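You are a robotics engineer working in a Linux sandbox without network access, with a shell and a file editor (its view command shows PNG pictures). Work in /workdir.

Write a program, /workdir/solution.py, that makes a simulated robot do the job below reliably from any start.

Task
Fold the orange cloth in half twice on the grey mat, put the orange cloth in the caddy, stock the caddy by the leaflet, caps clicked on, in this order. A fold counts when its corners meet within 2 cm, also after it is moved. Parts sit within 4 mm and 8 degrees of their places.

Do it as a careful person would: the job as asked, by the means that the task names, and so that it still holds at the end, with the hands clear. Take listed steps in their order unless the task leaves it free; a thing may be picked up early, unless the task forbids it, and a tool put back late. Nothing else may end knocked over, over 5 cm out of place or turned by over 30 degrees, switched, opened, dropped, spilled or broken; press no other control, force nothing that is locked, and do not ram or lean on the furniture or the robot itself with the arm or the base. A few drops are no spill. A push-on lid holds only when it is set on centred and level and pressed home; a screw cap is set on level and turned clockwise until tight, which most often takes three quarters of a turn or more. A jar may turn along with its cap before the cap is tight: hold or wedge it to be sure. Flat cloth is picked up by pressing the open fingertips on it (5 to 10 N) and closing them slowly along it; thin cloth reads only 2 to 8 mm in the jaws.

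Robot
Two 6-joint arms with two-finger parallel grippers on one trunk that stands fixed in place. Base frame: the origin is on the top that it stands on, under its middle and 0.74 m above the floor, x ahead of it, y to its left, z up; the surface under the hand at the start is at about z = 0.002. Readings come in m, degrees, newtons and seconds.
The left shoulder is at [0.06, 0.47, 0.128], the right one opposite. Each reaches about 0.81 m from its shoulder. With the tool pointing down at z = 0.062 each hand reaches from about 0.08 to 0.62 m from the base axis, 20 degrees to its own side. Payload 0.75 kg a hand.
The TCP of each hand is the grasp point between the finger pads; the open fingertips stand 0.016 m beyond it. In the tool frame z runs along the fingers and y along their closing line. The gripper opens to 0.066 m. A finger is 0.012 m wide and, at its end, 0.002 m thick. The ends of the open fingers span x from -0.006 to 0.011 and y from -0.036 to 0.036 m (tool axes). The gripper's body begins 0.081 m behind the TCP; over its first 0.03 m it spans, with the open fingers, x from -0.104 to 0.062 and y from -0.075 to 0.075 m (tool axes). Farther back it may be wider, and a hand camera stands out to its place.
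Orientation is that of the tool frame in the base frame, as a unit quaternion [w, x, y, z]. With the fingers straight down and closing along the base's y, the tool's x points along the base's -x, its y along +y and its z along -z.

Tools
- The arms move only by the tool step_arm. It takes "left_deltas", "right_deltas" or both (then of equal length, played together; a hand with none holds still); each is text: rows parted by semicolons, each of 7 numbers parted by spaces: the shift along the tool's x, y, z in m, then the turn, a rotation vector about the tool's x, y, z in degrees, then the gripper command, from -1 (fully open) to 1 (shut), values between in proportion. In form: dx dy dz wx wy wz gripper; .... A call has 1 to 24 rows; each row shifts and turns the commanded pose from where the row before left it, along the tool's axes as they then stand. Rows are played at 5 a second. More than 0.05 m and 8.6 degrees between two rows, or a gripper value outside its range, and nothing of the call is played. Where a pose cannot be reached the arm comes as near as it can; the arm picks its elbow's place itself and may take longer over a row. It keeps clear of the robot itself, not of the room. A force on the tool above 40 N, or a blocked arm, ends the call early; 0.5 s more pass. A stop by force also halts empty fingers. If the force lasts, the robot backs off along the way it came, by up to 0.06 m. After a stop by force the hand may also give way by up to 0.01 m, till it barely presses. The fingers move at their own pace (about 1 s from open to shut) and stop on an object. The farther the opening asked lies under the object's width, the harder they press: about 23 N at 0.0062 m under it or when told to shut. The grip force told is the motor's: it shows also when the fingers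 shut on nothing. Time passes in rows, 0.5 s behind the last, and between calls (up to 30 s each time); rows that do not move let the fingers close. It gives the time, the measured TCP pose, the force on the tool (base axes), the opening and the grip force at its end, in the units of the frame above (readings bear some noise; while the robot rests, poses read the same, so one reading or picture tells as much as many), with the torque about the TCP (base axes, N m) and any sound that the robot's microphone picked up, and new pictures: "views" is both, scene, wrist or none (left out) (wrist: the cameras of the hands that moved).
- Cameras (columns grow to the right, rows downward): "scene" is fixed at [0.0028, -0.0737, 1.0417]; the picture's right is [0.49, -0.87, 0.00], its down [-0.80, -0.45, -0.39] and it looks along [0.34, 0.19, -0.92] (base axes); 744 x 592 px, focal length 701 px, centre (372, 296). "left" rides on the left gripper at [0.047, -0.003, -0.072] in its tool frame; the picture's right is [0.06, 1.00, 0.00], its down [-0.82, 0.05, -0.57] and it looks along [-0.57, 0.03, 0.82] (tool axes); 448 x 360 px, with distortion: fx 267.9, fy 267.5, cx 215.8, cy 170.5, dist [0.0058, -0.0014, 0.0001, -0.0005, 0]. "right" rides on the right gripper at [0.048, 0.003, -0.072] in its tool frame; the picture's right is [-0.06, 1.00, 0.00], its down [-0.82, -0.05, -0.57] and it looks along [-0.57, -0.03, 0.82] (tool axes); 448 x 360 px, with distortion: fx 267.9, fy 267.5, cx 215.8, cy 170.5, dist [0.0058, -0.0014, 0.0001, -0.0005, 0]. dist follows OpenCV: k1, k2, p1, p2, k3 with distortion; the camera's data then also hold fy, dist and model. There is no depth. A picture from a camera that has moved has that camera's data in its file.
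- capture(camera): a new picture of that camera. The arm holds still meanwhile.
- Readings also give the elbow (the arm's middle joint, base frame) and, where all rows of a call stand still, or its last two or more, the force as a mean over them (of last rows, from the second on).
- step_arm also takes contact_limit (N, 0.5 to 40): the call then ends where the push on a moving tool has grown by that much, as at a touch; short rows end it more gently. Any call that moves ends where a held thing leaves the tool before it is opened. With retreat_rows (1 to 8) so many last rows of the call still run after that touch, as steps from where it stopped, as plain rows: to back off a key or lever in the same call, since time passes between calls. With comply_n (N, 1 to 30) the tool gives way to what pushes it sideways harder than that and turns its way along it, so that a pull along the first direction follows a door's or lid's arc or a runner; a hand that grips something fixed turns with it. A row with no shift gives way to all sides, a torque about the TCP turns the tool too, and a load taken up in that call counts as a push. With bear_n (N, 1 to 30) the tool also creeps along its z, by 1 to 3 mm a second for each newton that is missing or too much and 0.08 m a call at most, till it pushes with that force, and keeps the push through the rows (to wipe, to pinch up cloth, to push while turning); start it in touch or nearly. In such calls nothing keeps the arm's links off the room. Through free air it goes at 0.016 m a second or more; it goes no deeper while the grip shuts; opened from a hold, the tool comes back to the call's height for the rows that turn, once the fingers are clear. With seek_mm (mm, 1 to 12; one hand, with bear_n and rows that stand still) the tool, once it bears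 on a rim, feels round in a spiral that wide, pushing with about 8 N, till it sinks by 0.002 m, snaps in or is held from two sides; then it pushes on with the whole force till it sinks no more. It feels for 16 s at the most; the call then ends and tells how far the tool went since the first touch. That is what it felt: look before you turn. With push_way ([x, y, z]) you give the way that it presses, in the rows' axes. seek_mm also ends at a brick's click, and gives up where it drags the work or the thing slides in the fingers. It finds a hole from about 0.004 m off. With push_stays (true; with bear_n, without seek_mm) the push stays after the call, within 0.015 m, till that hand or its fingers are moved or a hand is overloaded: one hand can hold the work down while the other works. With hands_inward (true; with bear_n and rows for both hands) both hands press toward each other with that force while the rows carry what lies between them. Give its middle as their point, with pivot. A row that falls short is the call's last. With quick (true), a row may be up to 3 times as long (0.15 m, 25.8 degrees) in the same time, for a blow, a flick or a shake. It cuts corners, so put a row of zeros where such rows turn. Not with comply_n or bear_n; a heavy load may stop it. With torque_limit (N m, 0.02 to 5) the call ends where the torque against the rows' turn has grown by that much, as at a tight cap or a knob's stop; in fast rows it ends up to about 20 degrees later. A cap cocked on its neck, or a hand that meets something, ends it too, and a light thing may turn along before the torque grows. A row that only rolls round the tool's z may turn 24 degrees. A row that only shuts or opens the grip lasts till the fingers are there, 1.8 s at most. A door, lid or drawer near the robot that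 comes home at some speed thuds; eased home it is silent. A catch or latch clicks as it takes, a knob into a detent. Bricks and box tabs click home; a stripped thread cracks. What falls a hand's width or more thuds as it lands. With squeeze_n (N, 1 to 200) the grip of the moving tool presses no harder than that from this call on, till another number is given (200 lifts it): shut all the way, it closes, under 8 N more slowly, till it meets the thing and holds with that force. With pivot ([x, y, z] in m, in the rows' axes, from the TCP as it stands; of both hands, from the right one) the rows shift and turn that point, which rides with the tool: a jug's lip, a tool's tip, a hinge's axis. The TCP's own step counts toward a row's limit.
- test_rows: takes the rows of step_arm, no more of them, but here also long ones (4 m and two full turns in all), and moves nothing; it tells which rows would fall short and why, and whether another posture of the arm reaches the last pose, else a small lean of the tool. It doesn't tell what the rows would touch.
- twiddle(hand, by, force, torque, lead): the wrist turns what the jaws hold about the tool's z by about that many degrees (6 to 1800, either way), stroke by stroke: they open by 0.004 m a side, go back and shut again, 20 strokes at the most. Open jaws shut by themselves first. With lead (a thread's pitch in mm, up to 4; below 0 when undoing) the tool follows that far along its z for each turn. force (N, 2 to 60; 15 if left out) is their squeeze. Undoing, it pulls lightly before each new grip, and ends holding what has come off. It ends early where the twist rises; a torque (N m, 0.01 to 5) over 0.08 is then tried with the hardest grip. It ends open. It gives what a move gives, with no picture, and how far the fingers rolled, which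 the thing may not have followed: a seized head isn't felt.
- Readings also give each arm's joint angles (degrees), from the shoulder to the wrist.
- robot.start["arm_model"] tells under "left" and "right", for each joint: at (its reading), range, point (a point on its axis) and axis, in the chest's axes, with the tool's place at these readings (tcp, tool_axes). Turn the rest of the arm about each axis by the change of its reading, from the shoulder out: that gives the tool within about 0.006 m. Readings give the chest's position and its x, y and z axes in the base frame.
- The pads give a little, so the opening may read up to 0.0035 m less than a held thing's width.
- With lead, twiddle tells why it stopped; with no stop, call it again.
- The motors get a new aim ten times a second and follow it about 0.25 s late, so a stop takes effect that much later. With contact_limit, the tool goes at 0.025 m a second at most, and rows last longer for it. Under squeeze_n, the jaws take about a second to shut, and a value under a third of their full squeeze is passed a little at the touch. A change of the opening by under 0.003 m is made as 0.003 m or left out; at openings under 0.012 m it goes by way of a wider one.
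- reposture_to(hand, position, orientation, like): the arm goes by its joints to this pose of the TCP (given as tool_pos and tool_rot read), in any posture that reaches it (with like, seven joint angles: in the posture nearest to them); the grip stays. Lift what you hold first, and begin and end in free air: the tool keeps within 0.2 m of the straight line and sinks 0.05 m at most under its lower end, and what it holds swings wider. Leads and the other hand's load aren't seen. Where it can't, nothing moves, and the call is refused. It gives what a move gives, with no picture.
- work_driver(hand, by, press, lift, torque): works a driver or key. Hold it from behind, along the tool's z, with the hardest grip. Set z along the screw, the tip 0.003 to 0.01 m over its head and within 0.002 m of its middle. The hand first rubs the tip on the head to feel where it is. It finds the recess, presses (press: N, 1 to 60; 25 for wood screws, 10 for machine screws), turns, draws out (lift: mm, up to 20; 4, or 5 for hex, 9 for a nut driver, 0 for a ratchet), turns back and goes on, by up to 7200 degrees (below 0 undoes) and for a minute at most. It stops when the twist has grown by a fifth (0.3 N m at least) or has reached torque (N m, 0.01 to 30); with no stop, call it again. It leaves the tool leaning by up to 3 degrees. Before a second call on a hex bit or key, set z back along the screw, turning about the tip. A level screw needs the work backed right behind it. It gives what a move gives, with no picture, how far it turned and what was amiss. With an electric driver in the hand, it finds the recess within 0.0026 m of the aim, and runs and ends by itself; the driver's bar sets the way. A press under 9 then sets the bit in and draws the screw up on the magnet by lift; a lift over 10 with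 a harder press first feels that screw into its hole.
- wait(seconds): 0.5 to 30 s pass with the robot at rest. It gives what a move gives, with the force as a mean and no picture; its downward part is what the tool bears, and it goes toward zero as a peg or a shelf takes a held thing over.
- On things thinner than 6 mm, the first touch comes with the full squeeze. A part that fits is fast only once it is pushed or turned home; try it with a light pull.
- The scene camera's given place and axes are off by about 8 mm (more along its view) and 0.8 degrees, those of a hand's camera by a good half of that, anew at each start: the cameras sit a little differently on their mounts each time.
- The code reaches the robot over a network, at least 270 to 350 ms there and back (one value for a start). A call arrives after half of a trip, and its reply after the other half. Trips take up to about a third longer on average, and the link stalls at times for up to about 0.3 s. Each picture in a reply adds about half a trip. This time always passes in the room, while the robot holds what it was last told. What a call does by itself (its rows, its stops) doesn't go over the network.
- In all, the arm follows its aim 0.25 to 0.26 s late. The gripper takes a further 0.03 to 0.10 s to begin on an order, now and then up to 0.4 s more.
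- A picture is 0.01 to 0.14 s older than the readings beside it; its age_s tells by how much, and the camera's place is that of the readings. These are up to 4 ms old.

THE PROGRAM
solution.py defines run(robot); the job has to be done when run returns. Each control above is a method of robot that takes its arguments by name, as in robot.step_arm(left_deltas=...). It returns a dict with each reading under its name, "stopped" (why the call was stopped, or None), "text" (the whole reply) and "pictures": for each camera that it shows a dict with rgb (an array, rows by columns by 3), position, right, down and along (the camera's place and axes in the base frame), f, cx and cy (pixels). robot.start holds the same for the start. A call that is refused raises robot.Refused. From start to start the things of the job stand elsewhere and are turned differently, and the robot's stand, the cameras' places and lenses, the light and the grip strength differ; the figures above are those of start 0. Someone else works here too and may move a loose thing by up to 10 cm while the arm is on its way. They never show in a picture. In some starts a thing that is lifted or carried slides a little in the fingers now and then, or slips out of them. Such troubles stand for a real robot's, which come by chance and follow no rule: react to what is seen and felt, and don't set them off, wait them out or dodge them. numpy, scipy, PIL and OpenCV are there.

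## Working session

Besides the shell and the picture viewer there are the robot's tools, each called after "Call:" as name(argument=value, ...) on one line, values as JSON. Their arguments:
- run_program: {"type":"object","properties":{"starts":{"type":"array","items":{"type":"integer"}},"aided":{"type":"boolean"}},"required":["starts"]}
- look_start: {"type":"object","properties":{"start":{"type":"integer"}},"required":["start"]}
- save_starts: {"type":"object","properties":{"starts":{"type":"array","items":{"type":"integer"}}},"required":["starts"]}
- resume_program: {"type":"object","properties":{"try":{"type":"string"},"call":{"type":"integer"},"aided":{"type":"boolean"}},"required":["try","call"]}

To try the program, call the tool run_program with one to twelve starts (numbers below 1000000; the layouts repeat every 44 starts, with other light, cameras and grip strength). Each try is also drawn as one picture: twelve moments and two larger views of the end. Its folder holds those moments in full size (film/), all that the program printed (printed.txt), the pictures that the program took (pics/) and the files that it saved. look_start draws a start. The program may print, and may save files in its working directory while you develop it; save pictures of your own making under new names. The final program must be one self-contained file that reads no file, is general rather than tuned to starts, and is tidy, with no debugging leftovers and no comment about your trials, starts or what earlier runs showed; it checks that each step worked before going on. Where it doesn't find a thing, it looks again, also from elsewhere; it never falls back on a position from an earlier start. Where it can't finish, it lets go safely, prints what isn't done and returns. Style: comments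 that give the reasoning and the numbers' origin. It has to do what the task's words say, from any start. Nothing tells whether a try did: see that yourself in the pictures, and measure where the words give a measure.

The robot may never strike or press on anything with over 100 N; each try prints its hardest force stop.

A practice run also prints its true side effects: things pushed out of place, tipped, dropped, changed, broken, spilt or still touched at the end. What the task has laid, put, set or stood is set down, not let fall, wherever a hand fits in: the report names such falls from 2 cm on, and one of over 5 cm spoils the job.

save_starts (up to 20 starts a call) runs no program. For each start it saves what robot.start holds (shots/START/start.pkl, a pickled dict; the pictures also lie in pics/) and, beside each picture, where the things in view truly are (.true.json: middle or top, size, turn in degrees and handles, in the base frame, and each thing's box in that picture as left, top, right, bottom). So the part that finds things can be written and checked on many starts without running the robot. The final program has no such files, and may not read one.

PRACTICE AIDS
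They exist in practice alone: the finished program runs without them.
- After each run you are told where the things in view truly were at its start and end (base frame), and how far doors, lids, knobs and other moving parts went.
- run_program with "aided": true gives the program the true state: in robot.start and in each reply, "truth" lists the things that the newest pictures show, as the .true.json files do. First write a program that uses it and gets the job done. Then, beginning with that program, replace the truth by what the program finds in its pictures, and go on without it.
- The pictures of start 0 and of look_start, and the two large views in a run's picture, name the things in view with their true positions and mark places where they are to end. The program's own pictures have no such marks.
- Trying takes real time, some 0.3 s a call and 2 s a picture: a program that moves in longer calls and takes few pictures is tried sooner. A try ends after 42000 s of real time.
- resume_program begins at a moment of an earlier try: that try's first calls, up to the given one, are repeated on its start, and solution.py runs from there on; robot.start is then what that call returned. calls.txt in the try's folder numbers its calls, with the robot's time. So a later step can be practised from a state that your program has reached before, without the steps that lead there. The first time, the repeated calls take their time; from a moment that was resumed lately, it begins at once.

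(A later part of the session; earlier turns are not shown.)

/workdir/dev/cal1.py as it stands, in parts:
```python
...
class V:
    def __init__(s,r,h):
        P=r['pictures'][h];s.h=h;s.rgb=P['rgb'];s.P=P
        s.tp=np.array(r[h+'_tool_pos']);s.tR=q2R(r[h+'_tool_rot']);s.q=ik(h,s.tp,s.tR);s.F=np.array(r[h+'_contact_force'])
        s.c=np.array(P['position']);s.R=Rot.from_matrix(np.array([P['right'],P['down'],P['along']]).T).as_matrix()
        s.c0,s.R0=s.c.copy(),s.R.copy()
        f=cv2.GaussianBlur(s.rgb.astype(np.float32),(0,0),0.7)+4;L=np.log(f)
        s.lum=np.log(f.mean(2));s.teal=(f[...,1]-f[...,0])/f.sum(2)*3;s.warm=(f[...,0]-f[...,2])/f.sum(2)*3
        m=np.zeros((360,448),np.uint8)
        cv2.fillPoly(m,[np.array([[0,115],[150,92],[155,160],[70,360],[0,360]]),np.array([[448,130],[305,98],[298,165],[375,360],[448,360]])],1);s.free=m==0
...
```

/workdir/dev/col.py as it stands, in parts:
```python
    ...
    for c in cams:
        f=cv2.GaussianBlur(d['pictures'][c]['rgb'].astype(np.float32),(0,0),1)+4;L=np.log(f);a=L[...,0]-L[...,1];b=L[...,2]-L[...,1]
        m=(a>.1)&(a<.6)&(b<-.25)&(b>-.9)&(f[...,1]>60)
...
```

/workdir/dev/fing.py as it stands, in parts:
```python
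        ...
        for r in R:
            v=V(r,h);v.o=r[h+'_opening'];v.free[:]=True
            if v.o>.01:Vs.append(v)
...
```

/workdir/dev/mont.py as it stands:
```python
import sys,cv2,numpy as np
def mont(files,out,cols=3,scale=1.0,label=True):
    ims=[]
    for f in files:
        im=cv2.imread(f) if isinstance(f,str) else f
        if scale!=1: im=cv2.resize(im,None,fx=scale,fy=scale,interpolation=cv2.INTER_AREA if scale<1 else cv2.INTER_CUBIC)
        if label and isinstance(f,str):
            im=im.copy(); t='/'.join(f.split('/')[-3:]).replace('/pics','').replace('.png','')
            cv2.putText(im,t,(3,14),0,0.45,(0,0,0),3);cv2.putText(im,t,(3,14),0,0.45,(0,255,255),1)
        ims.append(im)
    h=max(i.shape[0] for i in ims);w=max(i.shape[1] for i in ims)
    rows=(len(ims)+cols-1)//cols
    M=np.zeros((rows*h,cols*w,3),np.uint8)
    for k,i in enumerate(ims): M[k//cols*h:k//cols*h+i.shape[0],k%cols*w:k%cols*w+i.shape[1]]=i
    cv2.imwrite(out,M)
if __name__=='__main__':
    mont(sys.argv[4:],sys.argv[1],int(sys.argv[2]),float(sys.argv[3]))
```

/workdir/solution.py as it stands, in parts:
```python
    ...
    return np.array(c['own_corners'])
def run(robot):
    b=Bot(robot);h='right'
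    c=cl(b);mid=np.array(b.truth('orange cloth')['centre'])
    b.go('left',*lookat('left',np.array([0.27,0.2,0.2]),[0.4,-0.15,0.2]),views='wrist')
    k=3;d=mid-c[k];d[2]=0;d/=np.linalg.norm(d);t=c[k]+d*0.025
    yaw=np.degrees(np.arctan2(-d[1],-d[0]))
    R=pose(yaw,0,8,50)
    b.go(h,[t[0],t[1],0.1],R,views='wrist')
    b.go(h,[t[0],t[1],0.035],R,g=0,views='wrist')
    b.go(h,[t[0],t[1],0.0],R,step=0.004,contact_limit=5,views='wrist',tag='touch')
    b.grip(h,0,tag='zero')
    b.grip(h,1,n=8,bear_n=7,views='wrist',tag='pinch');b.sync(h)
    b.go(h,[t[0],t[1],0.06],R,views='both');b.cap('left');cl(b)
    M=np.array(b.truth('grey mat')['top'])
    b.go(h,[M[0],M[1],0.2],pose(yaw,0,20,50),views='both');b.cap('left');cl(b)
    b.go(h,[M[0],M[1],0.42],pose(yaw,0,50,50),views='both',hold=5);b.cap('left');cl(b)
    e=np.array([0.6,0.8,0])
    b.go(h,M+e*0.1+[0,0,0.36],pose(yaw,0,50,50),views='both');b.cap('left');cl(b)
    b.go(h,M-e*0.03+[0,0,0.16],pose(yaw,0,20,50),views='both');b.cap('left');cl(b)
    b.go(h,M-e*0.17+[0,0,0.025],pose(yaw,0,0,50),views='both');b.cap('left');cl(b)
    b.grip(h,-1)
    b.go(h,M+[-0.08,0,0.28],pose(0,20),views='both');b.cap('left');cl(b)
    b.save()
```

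View /workdir/dev/v/a.png

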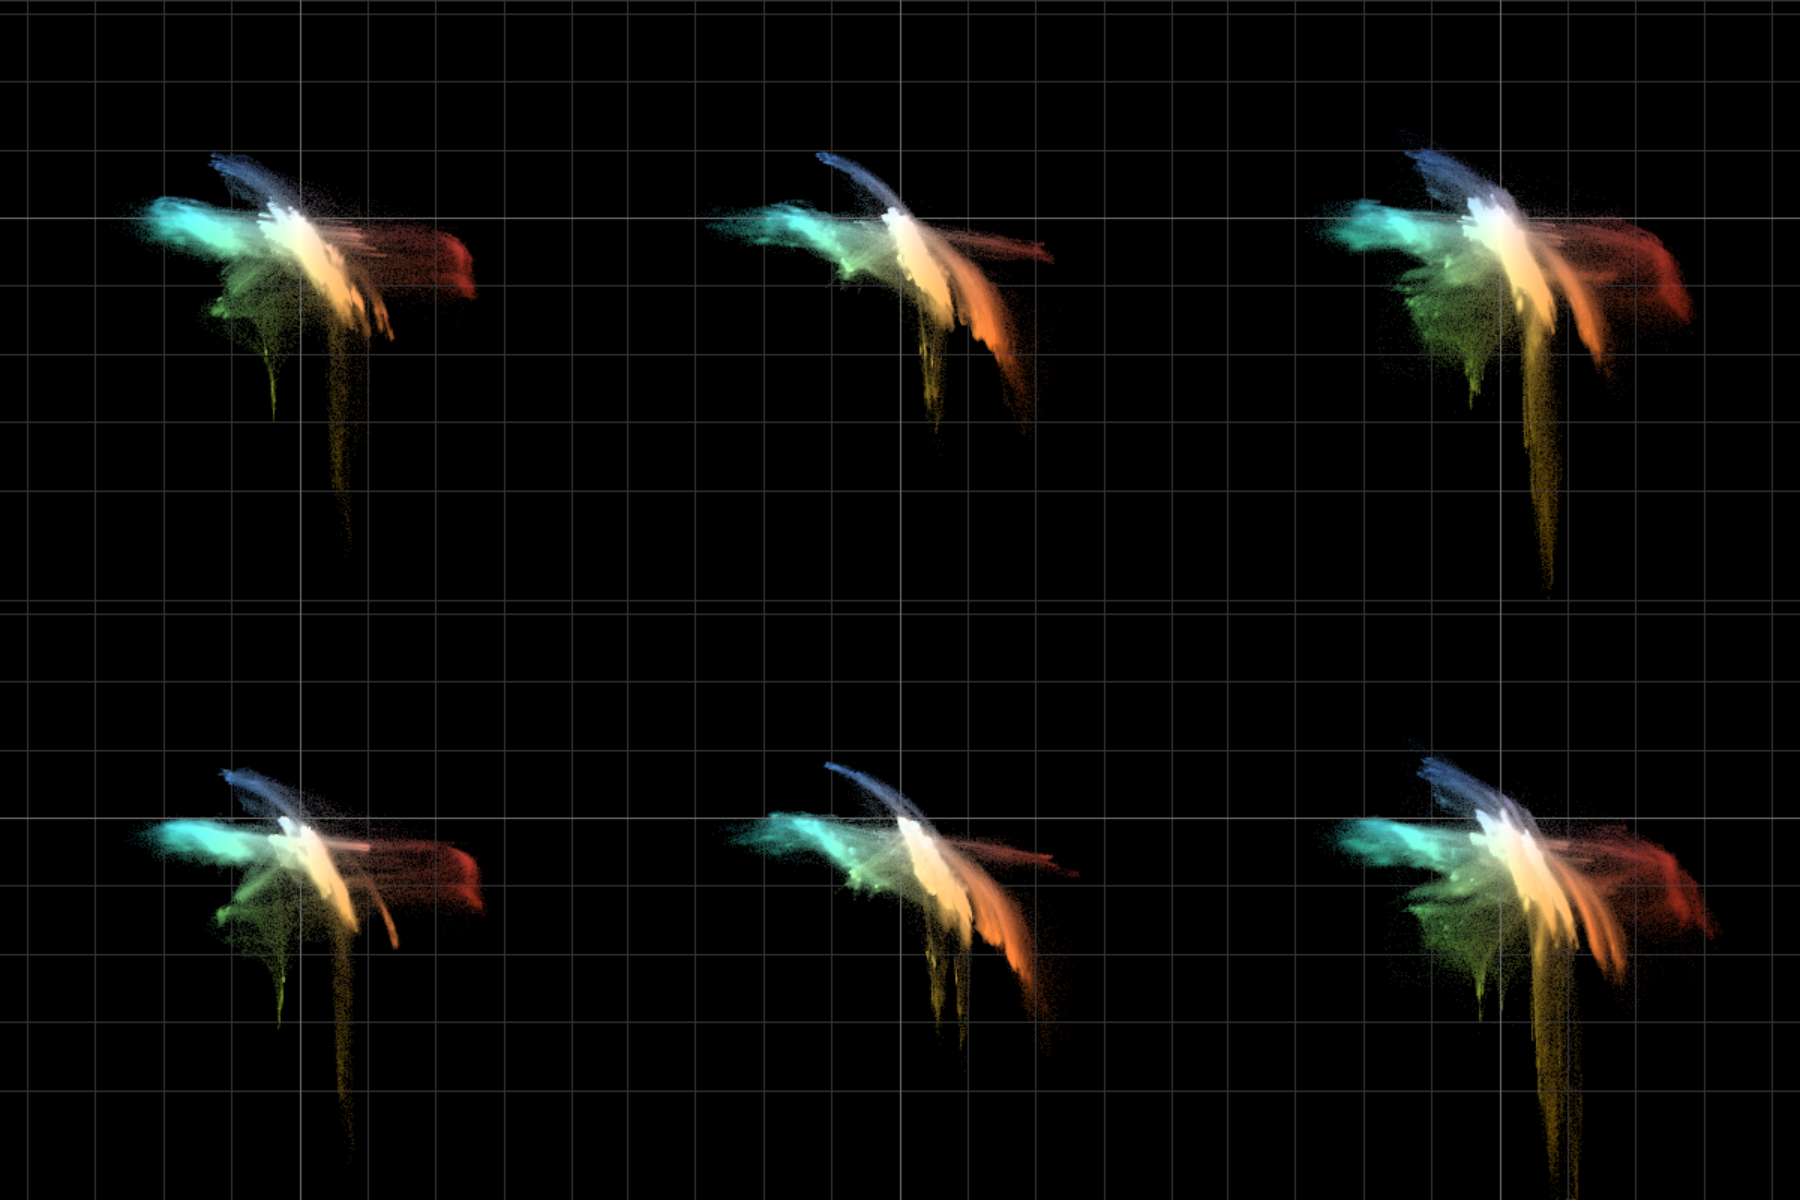

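```bash
mkdir -p /workdir/src; cd /workdir; cat > src/a_kin.py <<'E'
"""Fold a cloth twice, lay it in the caddy and stock the caddy as its leaflet shows.

Lengths are in m and angles in degrees. Poses are (position, rotation matrix) in the base frame.
"""
import itertools

import cv2
import numpy as np
from scipy import ndimage
from scipy.optimize import least_squares
from scipy.spatial.transform import Rotation


class Trouble(Exception):
    """A step that cannot be finished."""


# ---------------------------------------------------------------------------------------------
# Geometry and kinematics
# ---------------------------------------------------------------------------------------------

UP = np.array([0.0, 0.0, 1.0])
FINGERS_DOWN = np.diag([-1.0, 1.0, -1.0])

# The chain of robot.start["arm_model"] with all joints at zero: a turning base, shoulder, elbow
# and a wrist whose three axes meet in one point.
SHOULDER = {"left": np.array([0.06, 0.47, 0.128]), "right": np.array([0.06, -0.47, 0.128])}
UPPER_ARM = np.array([0.0595, 0.0, 0.3])
FOREARM = 0.3
WRIST_TO_TCP = 0.2
JOINT_RANGE = np.array([[-175, 175], [-104, 70], [2, 178], [-175, 175], [-105, 126], [-175, 175]])

# The gripper. The middle of the fingertips' end lies 0.016 beyond the TCP and, as they span x
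# from -0.006 to 0.011, a little to the camera's side.
FULL_OPENING = 0.066
TIP = np.array([0.0023, 0.0, 0.016])
CAMERA_AT = np.array([0.047, 0.0, -0.072])
CAMERA_LOOKS = np.array([-0.573, 0.0, 0.819])


def rot_y(angle):
    c, s = np.cos(np.radians(angle)), np.sin(np.radians(angle))
    return np.array([[c, 0, s], [0, 1, 0], [-s, 0, c]])


def rot_z(angle):
    c, s = np.cos(np.radians(angle)), np.sin(np.radians(angle))
    return np.array([[c, -s, 0], [s, c, 0], [0, 0, 1]])


def rot(vector):
    """The matrix of a rotation vector."""
    return cv2.Rodrigues(np.radians(np.asarray(vector, float)))[0]


def rotvec(matrix):
    return Rotation.from_matrix(matrix).as_rotvec(degrees=True)


def norm(v):
    return np.linalg.norm(v, axis=-1)


def unit(v):
    return v / (norm(v)[..., None] + 1e-12)


def heading(v):
    return np.degrees(np.arctan2(v[1], v[0]))


def toward(angle):
    """The level unit vector with this heading."""
    return rot_z(angle)[:, 0]


def wrap(angle, period=360):
    return (angle + period / 2) % period - period / 2


def at_height(p, z):
    return np.array([p[0], p[1], z])


def tool_rot(yaw, lean=0.0):
    """Fingers down with the camera looking along yaw; lean swings the tips forward along yaw.

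    The closing line stays level, so that both fingertips meet a flat top together.
    """
    return rot_z(yaw) @ rot_y(-lean) @ FINGERS_DOWN


def forward(side, q):
    """TCP position and rotation at joint angles q, with each joint's point and axis."""
    base = rot_z(q[0])
    upper = base @ rot_y(q[1])
    fore = upper @ rot_y(q[2])
    rolled = fore @ rot_z(q[3])
    bent = rolled @ rot_y(q[4])
    tool = bent @ rot_z(q[5])
    elbow = SHOULDER[side] + upper @ UPPER_ARM
    wrist = elbow + fore[:, 2] * FOREARM
    points = np.array([SHOULDER[side], SHOULDER[side], elbow, wrist, wrist, wrist])
    axes = np.array([UP, base[:, 1], upper[:, 1], fore[:, 2], rolled[:, 1], bent[:, 2]])
    return wrist + tool[:, 2] * WRIST_TO_TCP, tool, points, axes


def inverse(side, p, R):
    """Joint angles for a TCP pose, elbow up and wrist bent down. Out of reach: arm straight."""
    wrist = p - R[:, 2] * WRIST_TO_TCP - SHOULDER[side]
    upper = norm(UPPER_ARM)
    offset = np.degrees(np.arctan2(UPPER_ARM[0], UPPER_ARM[2]))
    cos_bend = (wrist @ wrist - upper ** 2 - FOREARM ** 2) / (2 * upper * FOREARM)
    bend = np.arccos(np.clip(cos_bend, -1, 1))
    slant = np.arctan2(norm(wrist[:2]), wrist[2])
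    slant -= np.arctan2(FOREARM * np.sin(bend), upper + FOREARM * np.cos(bend))
    q = [heading(wrist), np.degrees(slant) - offset, np.degrees(bend) + offset]
    M = (rot_z(q[0]) @ rot_y(q[1] + q[2])).T @ R
    return np.array(q + [heading(M[:, 2]), np.degrees(np.arccos(np.clip(M[2, 2], -1, 1))),
                         heading([-M[2, 0], M[2, 1]])])


def reachable(side, p, R, margin=6):
    """The margin covers the joints' zero errors. A nearly straight elbow or wrist is shunned,
    since there small steps of the tool ask for large turns of the joints."""
    q = inverse(side, p, R)
    inside = np.all(q > JOINT_RANGE[:, 0] + margin) and np.all(q < JOINT_RANGE[:, 1] - margin)
    return bool(inside and q[2] > 28 + margin and q[4] > 15 and abs(q[3]) < 100)


def jacobian(side, q):
    """TCP shift (m) and turn (rad) for one radian of each joint."""
    p, _, points, axes = forward(side, q)
    return np.hstack([np.cross(axes, p - points), axes]).T


def gravity_torque(side, q):
    """The joints' load from rough link masses; only its run with the posture matters."""
    _, R, points, axes = forward(side, q)
    elbow, wrist = points[2], points[3]
    links = [(2, 0.8, (SHOULDER[side] + elbow) / 2), (3, 0.6, (elbow + wrist) / 2),
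             (5, 0.5, wrist + R[:, 2] * 0.07), (6, 0.1, wrist + R @ [-0.06, 0, 0.1])]
    torque = np.zeros(6)
    for joints, mass, centre in links:
        arm = centre - points[:joints]
        torque[:joints] += 9.81 * mass * (arm[:, 0] * axes[:joints, 1] - arm[:, 1] * axes[:joints, 0])
    return torque


def between(side, start, end, fractions):
    """Poses on the straight way. The tool rolls the way round that its last joint allows."""
    (p0, R0), (p1, R1) = start, end
    swing, roll = swing_and_roll(side, start, end)
    return [(p0 + (p1 - p0) * t, rot(swing * t) @ R0 @ rot_z(roll * t)) for t in fractions]


def swing_and_roll(side, start, end):
    R0, R1 = start[1], end[1]
    axis = np.cross(R0[:, 2], R1[:, 2])
    swing = unit(axis) * np.degrees(np.arctan2(norm(axis), R0[:, 2] @ R1[:, 2]))
    roll = heading(((rot(swing) @ R0).T @ R1)[:, 0])
    by_joint = inverse(side, *end)[5] - inverse(side, *start)[5]
    return swing, roll + 360 * np.round((by_joint - roll) / 360)


def looking_at(target, yaw, lean, height):
    """The TCP pose at this height whose camera has the target in the middle of its picture."""
    R = tool_rot(yaw, lean)
    ray, offset = R @ CAMERA_LOOKS, R @ CAMERA_AT
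    return target - ray * (height + offset[2] - target[2]) / -ray[2] - offset, R
E
cat > src/b_view.py <<'E'
# ---------------------------------------------------------------------------------------------
# Pictures, and the calibration of the arms from them
# ---------------------------------------------------------------------------------------------

# Sizes of the mat and the caddy, measured in pictures. The caddy's own frame has x along the
# row of sockets, from the first to the last of the leaflet, and y from them toward the tray.
MAT_HALF = np.array([0.21, 0.19])
MAT_TOP = 0.002
BLOCK = (np.array([-0.1, -0.125, 0.0]), np.array([0.1, -0.063, 0.024]))
TRAY = (np.array([-0.1, -0.063, 0.0]), np.array([0.1, 0.125, 0.034]))
TRAY_MIDDLE = np.array([0.0, 0.031, 0.004])
TRAY_HALF = np.array([0.096, 0.09])
SOCKETS = np.array([[x, -0.094, 0.024] for x in (-0.07025, -0.01925, 0.02875, 0.07075)])
SOCKET_RADII = (0.0165, 0.0215, 0.013, 0.0175)
SOCKET_DEPTH = 0.02

# Colours are told by ln(red / green) and ln(blue / green), which shade hardly changes. Each
# camera's cast is taken out by bringing the wooden top to these values.
WOOD = np.array([0.25, -0.48])


class Edges:
    """Points on a thing's edges, with the edge's direction and the normals of both its faces."""

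    def __init__(self, rows):
        self.at, self.along, self.first, self.second = (np.array(c, float) for c in zip(*rows))


def box_edges(low, high, spacing=0.009):
    rows, axes = [], np.eye(3)
    for a, i, j in itertools.product(range(3), (0, 1), (0, 1)):
        b, c = (a + 1) % 3, (a + 2) % 3
        count = max(1, int((high[a] - low[a]) / spacing))
        for t in (np.arange(count) + 0.5) / count:
            p = np.empty(3)
            p[a], p[b], p[c] = low[a] + (high[a] - low[a]) * t, (low, high)[i][b], (low, high)[j][c]
            rows.append((p, axes[a], axes[b] * (2 * i - 1), axes[c] * (2 * j - 1)))
    return rows


MAT_EDGES = Edges(r for r in box_edges(np.r_[-MAT_HALF, 0], np.r_[MAT_HALF, MAT_TOP])
                  if r[0][2] == MAT_TOP)
CADDY_EDGES = Edges(r for r in box_edges(*BLOCK) + box_edges(*TRAY) if r[0][1] != TRAY[0][1])
RIM_EDGES = Edges((centre + radius * toward(a), toward(a + 90), -toward(a), -toward(a))
                  for centre, radius in zip(SOCKETS, SOCKET_RADII) for a in range(0, 360, 15))


def finger_lines(opening, sign):
    """The corners of a fingertip and the directions of the two long edges that outline the finger
    in its hand's camera (tool frame; triangulated from pictures at several openings)."""
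    near, far = (np.array([x, sign * opening / 2, TIP[2]]) for x in (0.0074, -0.0028))
    return near, far, np.array([0.18, sign * 0.511, -1]), np.array([-0.363, sign * 0.101, -1])


def finger_edges(opening):
    rows = []
    for sign in (-1, 1):
        near, far, outer, inner = finger_lines(opening, sign)
        for start, way, steps, out in ((near, outer, np.linspace(0.002, 0.03, 14), [1, 0, 0]),
                                       (far, inner, np.linspace(0.003, 0.055, 20), [0, -sign, 0]),
                                       (near, far - near, np.linspace(0.2, 0.8, 6), [0, -sign, 0])):
            rows += [(start + way * t, unit(way), out, out) for t in steps]
    return Edges(rows)


def read_pose(reply, side):
    turn = Rotation.from_quat(np.roll(reply[side + "_tool_rot"], -1))
    return np.array(reply[side + "_tool_pos"], float), turn.as_matrix()


def sample(image, pixels, order=1, outside=None):
    mode = {"mode": "nearest"} if outside is None else {"cval": outside}
    return ndimage.map_coordinates(image, [pixels[..., 1], pixels[..., 0]], order=order, **mode)


def blobs(mask, least):
    """The connected parts of a mask with at least so many pixels, the largest first."""
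    count, labels, stats, _ = cv2.connectedComponentsWithStats(mask.astype(np.uint8))
    order = sorted(range(1, count), key=lambda k: -stats[k, cv2.CC_STAT_AREA])
    return [labels == k for k in order if stats[k, cv2.CC_STAT_AREA] >= least]


def grow(mask, pixels):
    """The mask widened by so many pixels, or narrowed for a negative number."""
    disc = cv2.getStructuringElement(cv2.MORPH_ELLIPSE, (2 * abs(pixels) + 1,) * 2)
    return (cv2.dilate if pixels > 0 else cv2.erode)(mask.astype(np.uint8), disc) > 0


class View:
    """A hand camera's picture with the best estimate of where it was taken."""

    def __init__(self, reply, side, world):
        picture = reply["pictures"][side]
        self.side, self.world, self.rgb = side, world, picture["rgb"]
        self.shape = self.rgb.shape[:2]
        self.opening = reply[side + "_opening"]
        p, R = read_pose(reply, side)
        self.joints = inverse(side, p, R)
        axes = np.array([picture["right"], picture["down"], picture["along"]]).T
        self.given_mount = R.T @ (picture["position"] - p), R.T @ axes
        self.given_focal = np.array([picture["f"], picture.get("fy", picture["f"])])
        self.centre = np.array([picture["cx"], picture["cy"]]) - 0.5
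        self.radial = picture.get("dist", [0.0])[0]
        self.play = np.zeros(6)     # what the arm's model misses in this one posture
        self.smooth = cv2.GaussianBlur(self.rgb.astype(np.float32), (0, 0), 0.7) + 4
        world.mounts.setdefault(side, self.given_mount)
        self.balance()
        self.place()

    def balance(self):
        cast = self.world.casts.get(self.side, np.zeros(2))
        image = self.smooth * np.exp([-cast[0], 0, -cast[1]]).astype(np.float32)
        red, green, blue = np.moveaxis(image, 2, 0)
        level = image.mean(axis=2)
        self.light = np.log(level)
        self.red, self.blue = np.log(red / green), np.log(blue / green)
        # Differences instead of ratios keep a blurred edge in its place.
        self.tealness, self.warmth = (green - red) / level, (red - blue) / level

    def place(self):
        """Take up the newest calibration."""
        self.tool = self.world.tool_pose(self.side, self.joints, self.play)
        self.at, self.axes = self.world.camera_pose(self.side, self.tool)
        self.focal = self.given_focal * (1 + self.world.arm(self.side)[FOCAL] / 100)
        mask = np.zeros(self.shape, np.uint8)
        for sign in (-1, 1):
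            near, far, outer, inner = finger_lines(self.opening, sign)
            # The last two corners take in the bulge at the finger's root.
            corners = [near, far, far + inner * 0.085, near + outer * 0.055,
                       near + outer * 0.046 + [0.005, 0, 0], near + outer * 0.046 + [0.005, sign * 0.05, 0],
                       near + outer * 0.07 + [-0.03, sign * 0.05, 0]]
            outline = self.pixels(self.from_tool(np.array(corners)))
            cv2.fillConvexPoly(mask, cv2.convexHull(np.round(outline).astype(np.int32)), 1)
        self.free = ~grow(mask, 3)

    def from_tool(self, points):
        return self.tool[0] + points @ self.tool[1].T

    def depth(self, points):
        return (points - self.at) @ self.axes[:, 2]

    def pixels(self, points):
        local = (points - self.at) @ self.axes
        flat = local[..., :2] / np.maximum(local[..., 2:], 0.005)
        bulge = 1 + self.radial * np.minimum((flat ** 2).sum(-1, keepdims=True), 2)
        return flat * bulge * self.focal + self.centre

    def rays(self, pixels):
        flat = (np.asarray(pixels, float) - self.centre) / self.focal
        flat = flat / (1 + self.radial * (flat ** 2).sum(-1, keepdims=True))
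        return np.concatenate([flat, np.ones_like(flat[..., :1])], axis=-1) @ self.axes.T

    def on_plane(self, pixels, z):
        rays = self.rays(pixels)
        return self.at + rays * (z - self.at[2]) / np.minimum(rays[..., 2:], -1e-3)

    def sees(self, points):
        return (sample(self.free, self.pixels(points), 0, False) > 0) & (self.depth(points) > 0.02)

    def find_edges(self, points, along, outward, image, span, least, free=None):
        """Search across predicted edges for where the image falls most steeply going outward.

        Gives the indices of the points with such a fall, its pixels and the pixel normals.
        """
        start = self.pixels(points)
        tangent = unit(self.pixels(points + along * 1e-3) - start)
        normal = tangent[:, ::-1] * [1, -1]
        normal *= np.sign(((self.pixels(points + outward * 1e-3) - start) * normal).sum(1))[:, None]
        steps = np.arange(-span - 2, span + 2.1, 0.5)
        line = start[:, None] + steps[None, :, None] * normal[:, None]
        profile = np.mean([sample(image, line + k * tangent[:, None]) for k in (-1.5, 0, 1.5)], 0)
        steps, fall = steps[2:-2], profile[:, :-4] - profile[:, 4:]
        fall = fall * sample(self.free if free is None else free, line[:, 2:-2], 0, False)
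        peak = np.argmax(fall * (1 - 0.3 * np.abs(steps) / span), 1).clip(1, len(steps) - 2)
        before, top, after = (fall[np.arange(len(points)), peak + k] for k in (-1, 0, 1))
        shift = 0.25 * (before - after) / np.minimum(before - 2 * top + after, -1e-6)
        found = start + (steps[peak] + shift.clip(-0.5, 0.5))[:, None] * normal
        good = np.flatnonzero((top > least) & (before > 0) & (after > 0) & (self.depth(points) > 0.02))
        return good, found[good], normal[good]

    def slopes(self, points, normals):
        """How far the points' pixels move along the normals for a m of their own motion."""
        local = (points - self.at) @ self.axes
        scaled = normals * self.focal / local[:, 2:]
        along = -(scaled * local[:, :2]).sum(1, keepdims=True) / local[:, 2:]
        return np.hstack([scaled, along]) @ self.axes.T

    def teal(self):
        return (self.red < -0.3) & (self.blue > -0.42) & (self.blue < 0.1 - 0.1 * self.red)

    def grey(self):
        return (np.abs(self.red) < 0.15) & (np.abs(self.blue) < 0.25)

    def orange(self):
        return (self.red > 0.2 - 0.36 * self.blue) & (self.blue < -0.2) & (self.red < -1.5 * self.blue)


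def moved(pose, change):
    """A pose shifted by change[:3] (mm) and turned by change[3:] about its own origin."""
    return pose[0] + change[:3] * 1e-3, rot(change[3:]) @ pose[1]


def difference(pose, other):
    return np.r_[(pose[0] - other[0]) * 1e3, rotvec(pose[1] @ other[1].T)]


# What is unknown about an arm, with its likely size (mm, degrees, degrees per N m, per cent).
# The tool is some mm and 2 to 6 degrees off its reading and the camera about 5 mm and 0.4 degrees
# off its given mount; these terms explain that to about 1 mm and 0.15 degrees, the PLAY.
ZEROS, SAG, STAND, MOUNT, FOCAL = slice(0, 6), slice(6, 12), slice(12, 18), slice(18, 24), 24
ARM_SPREAD = np.r_[1.5, 1, 1.2, 2.5, 2.5, 2, 0.01, 0.04, 0.4, 0.7, 0.7, 2,
                   6, 3, 3, 0.25, 0.25, 0.01, 4, 4, 4, 0.25, 0.25, 0.25, 0.5]
PLAY = np.r_[0.8, 0.8, 0.8, 0.15, 0.15, 0.15]
# The caddy may rest with one end on the mat, hence its leeway in height and tilt.
THING_SPREAD = {"mat": np.r_[30, 30, 0.05, 0.01, 0.01, 6], "caddy": np.r_[30, 30, 0.6, 0.15, 0.15, 8]}
SLOTS = {"left": slice(0, 25), "right": slice(25, 50), "mat": slice(50, 56), "caddy": slice(56, 62)}


class World:
    """One least-squares estimate of both arms' errors and of the mat's and caddy's poses."""

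    def __init__(self):
        self.state = np.zeros(62)
        self.cov = np.diag(np.r_[ARM_SPREAD, ARM_SPREAD, THING_SPREAD["mat"], THING_SPREAD["caddy"]] ** 2)
        self.rough, self.mounts, self.casts = {}, {}, {}

    def arm(self, side):
        return self.state[SLOTS[side]]

    def pose(self, thing):
        return moved(self.rough[thing], self.state[SLOTS[thing]])

    def point(self, thing, own):
        p, R = self.pose(thing)
        return p + np.asarray(own) @ R.T

    def own(self, thing, points):
        p, R = self.pose(thing)
        return (points - p) @ R

    def put(self, thing, x, y, yaw):
        """Start afresh from a rough pose of the thing."""
        slot = SLOTS[thing]
        self.rough[thing] = np.array([x, y, 0.0]), rot_z(yaw)
        self.state[slot] = 0
        self.cov[slot, :] = self.cov[:, slot] = 0
        self.cov[slot, slot] = np.diag(THING_SPREAD[thing] ** 2)

    def tool_pose(self, side, joints, play=np.zeros(6), errors=None):
        """Where the tool truly is at these joint readings."""
        e = self.arm(side) if errors is None else errors
        p, R, _, _ = forward(side, joints + e[ZEROS] + e[SAG] * gravity_torque(side, joints))
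        origin, tilt = moved((SHOULDER[side], np.eye(3)), e[STAND])
        return moved((origin + tilt @ (p - SHOULDER[side]), tilt @ R), play)

    def joints_for(self, side, pose):
        """The joint readings at which the tool truly has this pose."""
        e = self.arm(side)
        origin, tilt = moved((SHOULDER[side], np.eye(3)), e[STAND])
        joints = inverse(side, SHOULDER[side] + tilt.T @ (pose[0] - origin), tilt.T @ pose[1]) - e[ZEROS]
        return joints - e[SAG] * gravity_torque(side, joints)

    def camera_pose(self, side, tool, errors=None):
        e = self.arm(side) if errors is None else errors
        p, R = moved(self.mounts[side], e[MOUNT])
        return tool[0] + tool[1] @ p, tool[1] @ R

    def learn_cast(self, views):
        """The commonest warm colour in a camera's pictures of the table is the wood's."""
        side = views[0].side
        old = self.casts.get(side, np.zeros(2))
        warm = np.concatenate([np.stack([v.red, v.blue], -1)[v.free & (v.light > 4)][::5] for v in views])
        counts, reds, blues = np.histogram2d(*(warm + old).T, (np.arange(0.1, 0.48, 0.01),
                                                               np.arange(-0.72, -0.27, 0.01)))
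        i, j = np.unravel_index(ndimage.gaussian_filter(counts, 3).argmax(), counts.shape)
        self.casts[side] = np.array([reds[i], blues[j]]) - WOOD
        for view in views:
            view.balance()

    def sightings(self, view, thing, span):
        """Edge points of a thing in a view: a list of (points, their pixels, pixel normals)."""
        if thing == "fingers":
            e = finger_edges(view.opening)
            points, R = view.from_tool(e.at), view.tool[1]
            i, found, normal = view.find_edges(points, e.along @ R.T, e.first @ R.T, -view.light, span,
                                               0.25, np.ones(view.shape, bool))
            return [(points[i], found, normal)]
        p, R = self.pose(thing)
        plans = {"mat": [(MAT_EDGES, -view.warmth, span, 0.15)],
                 "caddy": [(CADDY_EDGES, view.tealness, span, 0.15), (RIM_EDGES, view.light, min(span, 8), 0.12)]}
        result = []
        for e, image, reach, least in plans[thing]:
            points, along, first, second = p + e.at @ R.T, e.along @ R.T, e.first @ R.T, e.second @ R.T
            keep = view.sees(points)
            if e is CADDY_EDGES:    # only its outline: there one face is seen and the other is not
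                sight = view.at - points
                keep &= ((sight * first).sum(1) > 0) != ((sight * second).sum(1) > 0)
            outward = (first + second) * ([1, 1, 0] if e is MAT_EDGES else 1)
            i, found, normal = view.find_edges(points[keep], along[keep], outward[keep], image, reach, least)
            inside, outside = found - 2.5 * normal, found + 2.5 * normal
            if e is MAT_EDGES:
                fits = (sample(view.warmth, inside) < 0.3) & (sample(view.tealness, inside) < 0.2)
                fits &= sample(view.red, outside) < 0.45
            else:
                fits = sample(view.tealness, outside if e is RIM_EDGES else inside) > 0.2
            result.append((points[keep][i][fits], found[fits], normal[fits]))
        return result

    def adjust(self, views, things, spans):
        """Fit the estimate to the things' edges in these views, searching ever closer (pixels).

        The estimate so far counts as prior knowledge, so each view should be given only once.
        """
        prior, weight = self.state.copy(), np.linalg.inv(self.cov)
        for span in spans:
            normal, gradient, plays = weight.copy(), weight @ (self.state - prior), []
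            for view in views:
                view.place()
                H, g = self.equations(view, things, span)
                own = np.linalg.inv(H[-6:, -6:] + np.diag(PLAY ** -2.0))
                pull = g[-6:] + view.play / PLAY ** 2
                normal += H[:-6, :-6] - H[:-6, -6:] @ own @ H[-6:, :-6]
                gradient += g[:-6] - H[:-6, -6:] @ own @ pull
                plays.append((own @ pull, own @ H[-6:, :-6]))
            step = -np.linalg.solve(normal, gradient)
            self.state += step
            for view, (alone, coupled) in zip(views, plays):
                view.play = view.play - alone - coupled @ step
        self.cov = np.linalg.inv(normal)
        for view in views:
            view.place()

    def equations(self, view, things, span):
        """Normal equations of one view in the state and, last, the view's own play."""
        side, size, camera = view.side, len(self.state) + 6, (view.at, view.axes)
        motion = np.zeros((6, size))    # of the camera, for each unknown
        for k, change in enumerate(np.eye(FOCAL + 1)[:FOCAL] * 1e-3):
            errors = self.arm(side) + change
            tool = self.tool_pose(side, view.joints, view.play, errors)
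            motion[:, SLOTS[side].start + k] = difference(self.camera_pose(side, tool, errors), camera) * 1e3
        for k, change in enumerate(np.eye(6) * 1e-3):
            motion[:, k - 6] = difference(self.camera_pose(side, moved(view.tool, change)), camera) * 1e3
        on_mount = np.zeros(size, bool)
        on_mount[SLOTS[side]][MOUNT] = True

        def rigid(slopes, arms):
            return np.hstack([slopes * 1e-3, np.radians(np.cross(arms, slopes))])

        H, g = np.zeros((size, size)), np.zeros(size)
        for thing in things:
            for points, found, normal in self.sightings(view, thing, span):
                shown, slopes = view.pixels(points), view.slopes(points, normal)
                J = -rigid(slopes, points - view.at) @ motion
                if thing == "fingers":
                    J *= on_mount
                else:
                    J[:, SLOTS[thing]] = rigid(slopes, points - self.pose(thing)[0])
                J[:, SLOTS[side].start + FOCAL] = ((shown - view.centre) * normal).sum(1) / 100
                miss = ((shown - found) * normal).sum(1)
                # Neighbouring points share their errors, so each counts as good to 1 pixel only.
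                scale = max(1.0, span / 5)
                weights = 1 / (scale ** 2 + (miss * 1.5) ** 2)
                H += J.T @ (J * weights[:, None])
                g += J.T @ (weights * miss)
        return H, g

    def support(self, views, thing):
        """How many points of each kind of the thing's edges lie within a pixel of the estimate."""
        return np.sum([[np.sum(np.abs(((view.pixels(points) - found) * normal).sum(1)) < 1)
                        for points, found, normal in self.sightings(view, thing, 4)] for view in views], 0)

    def copy(self):
        return self.state.copy(), self.cov.copy(), dict(self.rough)

    def restore(self, saved, views=()):
        self.state, self.cov, self.rough = saved[0].copy(), saved[1].copy(), dict(saved[2])
        for view in views:
            view.play = np.zeros(6)
            view.place()


class Map:
    """A square grid over the table, for what the views show as seen from straight above."""

    def __init__(self, low, high, cell):
        self.low, self.cell = np.array(low[:2], float), cell
        self.shape = tuple(np.ceil((np.array(high[:2]) - self.low) / cell).astype(int)[::-1])

    def points(self, z):
        rows, columns = np.indices(self.shape)
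        return self.to_table(np.stack([columns, rows], -1), z)

    def to_table(self, cells, z):
        xy = self.low + np.asarray(cells) * self.cell
        return np.concatenate([xy, np.full_like(xy[..., :1], z)], axis=-1)

    def to_cells(self, points):
        return (np.asarray(points)[..., :2] - self.low) / self.cell

    def warp(self, view, image, z):
        """The image on the plane at height z, and where the view sees that plane."""
        points = self.points(z)
        return sample(image.astype(np.float32), view.pixels(points)), view.sees(points)


TABLE = Map((-0.1, -0.65), (0.7, 0.65), 0.005)


def find_rectangle(views, colour, half, z):
    """x, y and yaw (up to half a turn) of the rectangle that this colour fills best, or None."""
    votes, seen = np.zeros(TABLE.shape), np.zeros(TABLE.shape)
    for view in views:
        mask, visible = TABLE.warp(view, colour(view), z)
        votes += (2 * mask - 1) * visible
        seen += visible
    votes = (votes / np.maximum(seen, 1)).astype(np.float32)
    reach = int(norm(half) / TABLE.cell) + 6
    offsets = np.moveaxis(np.indices((2 * reach + 1,) * 2)[::-1] - reach, 0, -1) * TABLE.cell
    best = (0.15 * 4 * half.prod() / TABLE.cell ** 2, None)    # less than that is no find
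    for yaw in range(0, 180, 3):
        beyond = (np.abs(offsets @ rot_z(yaw)[:2, :2]) - half).max(-1)
        # The colour should fill the rectangle and be missing from a band around it.
        kernel = np.where(beyond < 0, 1, np.where(beyond < 0.025, -1, 0)).astype(np.float32)
        score = cv2.filter2D(votes, -1, kernel, borderType=cv2.BORDER_CONSTANT)
        _, top, _, cell = cv2.minMaxLoc(score)
        if top > best[0]:
            best = top, (*TABLE.to_table(cell, z)[:2], yaw)
    return best[1]


WIDE = (30, 22, 16, 11, 8, 6, 4, 3, 3)      # 6 degrees of error are 28 pixels
CLOSE = (8, 5, 3, 3)


def find_caddy(world, views, others=()):
    """Find the caddy anew. Its outline leaves the heading open; the sockets' rims settle it."""
    rough = find_rectangle(views, View.teal, np.array([0.1, 0.125]), 0.02)
    if rough is None:
        return False
    saved, tries = world.copy(), []
    for quarter in range(4):
        world.put("caddy", rough[0], rough[1], rough[2] + 90 * quarter)
        world.adjust(views, ("caddy", *others), WIDE)
        outline, rims = world.support(views, "caddy")
        tries.append((outline + 2 * rims, rims, world.pose("caddy")))
        world.restore(saved, views)
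    _, rims, (p, R) = max(tries, key=lambda t: t[0])
    if rims >= 15:
        world.put("caddy", p[0], p[1], heading(R[:, 0]))
    return rims >= 15
E
cat > src/c_arm.py <<'E'
# ---------------------------------------------------------------------------------------------
# Moving the arms
# ---------------------------------------------------------------------------------------------

ROWS_PER_CALL = 24
ROW_TURN = 8.0      # of the 8.6 degrees that a row may turn
TRAVEL = 0.035      # m a row (0.18 m/s) in free air
SAFE_Z = 0.19       # the fingertips then clear the tallest part, 0.118, with a cap in them


class Arms:
    """Both arms, addressed in true poses. It keeps account of the pose each was last told."""

    def __init__(self, robot, world):
        self.robot, self.world, self.reply = robot, world, robot.start
        self.told = {side: read_pose(self.reply, side) for side in SHOULDER}
        self.jaws = {side: self.opening(side) for side in SHOULDER}

    def joints(self, side):
        return inverse(side, *read_pose(self.reply, side))

    def pose(self, side):
        return self.world.tool_pose(side, self.joints(side))

    def aim(self, side):
        """The true pose that the last command stands for."""
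        return self.world.tool_pose(side, inverse(side, *self.told[side]))

    def opening(self, side):
        return self.reply[side + "_opening"]

    def play(self, tracks, look=False, **options):
        """Run equally long tracks of (joint readings, opening), one per hand, as rows."""
        count = len(next(iter(tracks.values())))
        for first in range(0, count, ROWS_PER_CALL):
            rows, passed = {}, {}
            for side, track in tracks.items():
                lines, passed[side] = [], [self.told[side]]
                for joints, opening in track[first:first + ROWS_PER_CALL]:
                    (p0, R0), (p, R) = passed[side][-1], forward(side, joints)[:2]
                    grip = np.clip(1 - 2 * opening / FULL_OPENING, -1, 1)
                    lines.append(" ".join(f"{v:.6f}" for v in (*R0.T @ (p - p0), *rotvec(R0.T @ R), grip)))
                    passed[side].append((p, R))
                rows[side + "_deltas"] = "; ".join(lines)
                self.jaws[side] = opening
            last = first + ROWS_PER_CALL >= count
            self.reply = self.robot.step_arm(**rows, views="wrist" if look and last else "none", **options)
            dbg_move(self, passed, options)  #DBG
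            for side in tracks:
                self.told[side] = read_pose(self.reply, side) if self.reply["stopped"] else passed[side][-1]
            if self.reply["stopped"]:
                return False
        return True

    def track(self, routes, step):
        """Tracks along routes of poses; the hands pass their n-th poses at the same time."""
        tracks = {side: [] for side in routes}
        here = {side: self.aim(side) for side in routes}
        for leg in zip(*routes.values()):
            count = 1
            for side, end in zip(routes, leg):
                swing, roll = swing_and_roll(side, here[side], end)
                count = max(count, norm(end[0] - here[side][0]) / step, np.hypot(norm(swing), roll) / ROW_TURN)
            count = int(np.ceil(count))
            for side, end in zip(routes, leg):
                poses = between(side, here[side], end, np.arange(1, count + 1) / count)
                tracks[side] += [(self.world.joints_for(side, pose), self.jaws[side]) for pose in poses]
                here[side] = end
        return tracks

    def move_all(self, routes, step=TRAVEL, rest=0, look=False, **options):
        tracks = self.track(routes, step)
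        # A picture is up to 0.14 s older than its readings, so the hand rests a row before it.
        rest = max(rest, int(look))
        return self.play({side: t + t[-1:] * rest for side, t in tracks.items()}, look, **options)

    def move(self, side, *route, **options):
        return self.move_all({side: route}, **options)

    def set_jaws(self, openings, rows=1, look=False, **options):
        tracks = {side: [(inverse(side, *self.told[side]), o)
                         for o in np.linspace(self.jaws[side], opening, rows + 1)[1:]]
                  for side, opening in openings.items()}
        return self.play(tracks, look, **options)

    def view(self, side):
        """The hand's picture at the end of the last move, or a new one."""
        if side not in self.reply.get("pictures", {}):
            self.reply = {**self.reply, "pictures": self.robot.capture(camera=side)["pictures"]}
        return View(self.reply, side, self.world)

    def look(self, poses):
        self.move_all({side: [pose] for side, pose in poses.items()}, look=True)
        return [self.view(side) for side in poses]


# ---------------------------------------------------------------------------------------------
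# The first look round
# ---------------------------------------------------------------------------------------------

def survey_pose(x, y, yaw):
    return np.array([x, y, 0.27]), tool_rot(yaw, -12)


# Places over the table from which the cameras cover all that the hands can reach. The fingers hide
# the lower corners of a picture, so the views overlap and turn.
SURVEY = [{"left": survey_pose(*left), "right": survey_pose(*right)} for left, right in (
    ((0.33, 0.42, 0), (0.27, -0.16, 10)), ((0.30, 0.24, 0), (0.25, -0.30, 40)),
    ((0.33, 0.20, -50), (0.36, -0.34, 90)), ((0.27, 0.32, -110), (0.20, -0.22, -10)),
    ((0.30, 0.42, -150), (0.40, -0.26, 130)), ((0.42, 0.36, -120), (0.30, -0.22, 60)))]
PARKED = {"left": (np.array([0.30, 0.36, 0.27]), tool_rot(-20)),
          "right": (np.array([0.28, -0.44, 0.27]), tool_rot(20))}


def check_poses(side, target, turns, leans, height):
    """Reachable poses that look at the target from several sides."""
    outward = heading(target - SHOULDER[side])
    poses = [looking_at(target, outward + turn, lean, height) for turn, lean in zip(turns, leans)]
    return [pose for pose in poses if reachable(side, *pose) and pose[0][0] < 0.45]


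def survey(arms):
    """Find the mat and the caddy, and calibrate both arms on them. Gives the views."""
    world = arms.world
    arms.set_jaws({side: FULL_OPENING for side in SHOULDER})
    views = [view for poses in SURVEY for view in arms.look(poses)]
    for side in SHOULDER:
        own = [view for view in views if view.side == side]
        world.mounts[side] = (np.mean([v.given_mount[0] for v in own], 0),
                              Rotation.from_matrix([v.given_mount[1] for v in own]).mean().as_matrix())
        world.learn_cast(own)
    world.adjust(views, ("fingers",), WIDE)

    mat = find_rectangle(views, View.grey, MAT_HALF, MAT_TOP)
    if mat is None:
        raise Trouble("the mat was not found")
    world.put("mat", *mat)
    if not find_caddy(world, [view for view in views if view.side == "left"], ("mat",)):
        raise Trouble("the caddy was not found")

    # Lower and leaning postures, like those of the work, pin the joints' zeros down.
    middle = world.pose("mat")[0]
    for offset, turns, leans in (((0.12, 0.1), (-25, 25), (25, 10)), ((-0.1, 0.1), (-70, 0, 70), (0, 20, 0)),
                                 ((0.1, -0.1), (-40, 40), (-15, 15))):
        for pose in check_poses("right", middle + [*offset, 0], turns, leans, 0.16):
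            views += arms.look({"right": pose})
    arms.move("right", PARKED["right"])
    for target, turns, leans in ((world.point("caddy", SOCKETS.mean(0)), (-100, -35, 35, 100), (0, -15, 0, 0)),
                                 (middle + [-0.05, 0.13, 0], (-20, 15), (15, 30)),
                                 (middle + [0.08, 0.08, 0], (0,), (35,))):
        for pose in check_poses("left", target, turns, leans, 0.18):
            views += arms.look({"left": pose})
    arms.move("left", PARKED["left"])
    world.adjust(views, ("mat", "caddy"), WIDE)
    return views
E
cat > dev/hook.py <<'E'
# ---- dev only ----
import pickle, os, sys, time, traceback
np.set_printoptions(precision=4, suppress=True, linewidth=220)
LOG = []; TAG = ['']
def dbg(*a):
    with open('dbg.txt', 'a') as f: print(*a, file=f)
def dbg_tag(t): TAG[0] = t; dbg('##', t)
def dbg_img(name, im):
    os.makedirs('dbg', exist_ok=True); cv2.imwrite('dbg/%03d_%s.jpg' % (len(LOG) - 1, name), im)
def dbg_move(arms, passed, options):
    r = arms.reply; LOG[-1][1]['_passed'] = passed
    extra = [l for l in r['text'].split('\n') if not l.startswith(('left_', 'right_', 'chest', 'left joints', 'right joints', 'time_s', 'truth'))]
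    for s in passed:
        p, R = read_pose(r, s)
        dbg('%3d %5.0f' % (len(LOG) - 1, r['time_s']), s[0], 'n%d' % (len(passed[s]) - 1), np.round(arms.pose(s)[0] + arms.pose(s)[1] @ TIP, 4), 'e', np.round(difference((p, R), passed[s][-1]), 1), 'F', r[s + '_contact_force'], 'op', r[s + '_opening'], r[s + '_grasp_force'], options or '', str(extra)[:300] if extra else '')
def dbg_truth(name):
    for _, r in LOG[::-1]:
        for t in r.get('truth', []):
            if t['name'] == name: return t
class Rec:
    def __init__(s, robot):
        s.r = robot; s.start = robot.start; s.Refused = robot.Refused; LOG.append(('start', dict(robot.start)))
    def __getattr__(s, name):
        def f(**k):
            r = getattr(s.r, name)(**k); d = dict(r); d['_call'] = (name, k); LOG.append((TAG[0], d)); return r
        return f
def dbg_save(name, obj):
    """state for resuming at the present call"""
    pickle.dump(obj, open('state_%s_%d.pkl' % (name, len(LOG) - 1), 'wb'))
def dev_run(robot, main):
    try: main(Rec(robot))
    except Exception: dbg(traceback.format_exc()); print(traceback.format_exc()[-1500:])
    finally:
        for _, r in LOG:
            if 'pictures' in r: r['pictures'] = {c: {**P, 'rgb': None, 'png': cv2.imencode('.png', P['rgb'])[1]} for c, P in r['pictures'].items()}
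        pickle.dump(LOG, open('log.pkl', 'wb'))
E
cat > dev/build.py <<'E'
"""build.py dev [experiment.py] | final | lib"""
import sys,glob,re
parts=[open(f).read().rstrip('\n')+'\n' for f in sorted(glob.glob('/workdir/src/*.py'))]
src='\n\n'.join(parts)
if sys.argv[1]=='final':
    src='\n'.join(l for l in src.split('\n') if not l.rstrip().endswith('#DBG'))
    assert 'dbg' not in src.lower()
    open('/workdir/solution.py','w').write(src)
else:
    src=src.replace('def run(robot):','def main(robot):')+'\n\n'+open('/workdir/dev/hook.py').read()
    open('/workdir/dev/lib.py','w').write(src)
    if sys.argv[1]=='dev':
        if len(sys.argv)>2:src+='\n\n'+open(sys.argv[2]).read()
        src+='\n\ndef run(robot):\n    dev_run(robot, main)\n'
        open('/workdir/solution.py','w').write(src)
compile(src,'s','exec')
E
cat > dev/logv.py <<'E'
import sys,pickle,cv2,numpy as np,glob
sys.path.insert(0,'/workdir/dev')
from mont import mont
def rundir(run):return sorted(glob.glob(f'/workdir/runs/{run}'))[-1]
def load(run):
    log=pickle.load(open(rundir(run)+'/log.pkl','rb'))
    for t,r in log:
        for P in r.get('pictures',{}).values():
            if P.get('rgb') is None:P['rgb']=cv2.imdecode(P['png'],1)
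    return log
def pics(run,sel=None,cam=None,tag=None):
    log=load(run);out=[]
    for i,(t,r) in enumerate(log):
        if sel and i not in sel:continue
        if tag and not t.startswith(tag):continue
        for c,P in r.get('pictures',{}).items():
            if cam and c not in cam:continue
            im=np.ascontiguousarray(P['rgb'][...,::-1])
            if c=='scene' and cam!=['scene']:im=cv2.resize(im,(452,360),interpolation=cv2.INTER_AREA)[:,:448].copy()
            s=f'{i} {t} {c[0]}';cv2.putText(im,s,(3,20),0,0.7,(0,0,0),4);cv2.putText(im,s,(3,20),0,0.7,(0,255,255),1);out.append(im)
    return out
if __name__=='__main__':
    a=sys.argv;sel=[i for p in a[2].split(',') for i in range(int(p.split('-')[0]),int(p.split('-')[-1])+1)]
    ims=[i for run in a[1].split(',') for i in pics(run,sel,a[5].split(',') if len(a)>5 else None)]
    mont(ims,'/workdir/dev/v/a.png',int(a[3]),float(a[4]));print(len(ims))
E
cat > dev/x1.py <<'E'
def main(robot):
    w=World();arms=Arms(robot,w)
    views=survey(arms)
    for s in SHOULDER:dbg(s,np.round(w.arm(s),2))
    for t,n in(('mat','grey mat'),('caddy','teal cleaning caddy')):
        dbg(t,w.pose(t)[0],heading(w.pose(t)[1][:,0]),dbg_truth(n))
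    for v in views:dbg(v.side,np.round(v.play,2),w.support([v],'mat'),w.support([v],'caddy'))
    dbg_save('survey',(w,arms.told,arms.jaws))
    rng=np.random.default_rng(0);dbg_tag('fric')
    for base in ({'left':(np.array([.33,.2,.2]),tool_rot(-60)),'right':(np.array([.3,-.25,.15]),tool_rot(30))},{'left':(np.array([.35,.3,.17]),tool_rot(20)),'right':(np.array([.45,-.12,.12]),tool_rot(40,20))}):
        arms.move_all({s:[p] for s,p in base.items()},rest=2)
        q={s:inverse(s,*arms.told[s]) for s in base}
        for k in range(25):
            for s in q:q[s]=q[s]+rng.normal(size=6)*rng.choice([.15,.5,1.2])*[1,.7,.7,1,1,1]+(w.joints_for(s,base[s])-q[s])*.1
            arms.play({s:[(q[s],.066)]*3 for s in q})
E
python3 dev/build.py dev dev/x1.py; cd dev; python3 -c "
from lib import *
for P in SURVEY+[PARKED]:print([(reachable(s,*p),np.round(inverse(s,*p))) for s,p in P.items()])"
```

```text
[(True, array([ -9.,  -8.,  92.,  -2., 108., -10.])), (True, array([ 52.,  10.,  70.,   8., 109.,  44.]))]
[(True, array([-39.,   1.,  81.,  -8., 107., -41.])), (True, array([ 42., -12.,  95.,   0., 108.,   2.]))]
[(True, array([-45.,  14.,  65.,   1., 114.,   5.])), (True, array([ 30.,  -2.,  85., -11., 103., -62.]))]
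[(True, array([-44., -16., 100.,  11., 101.,  68.])), (True, array([ 53., -10.,  94.,  11., 101.,  65.]))]
[(True, array([-19., -27., 108.,   9.,  90., 132.])), (True, array([ 38.,   8.,  73., -12.,  99., -94.]))]
[(True, array([-23.,   2.,  80.,  12.,  96.,  98.])), (True, array([ 48.,   6.,  75.,  -3., 110., -13.]))]
[(True, array([-25., -18., 100.,   0.,  97.,  -5.])), (True, array([  8., -25., 107.,   0.,  99., -12.]))]
```

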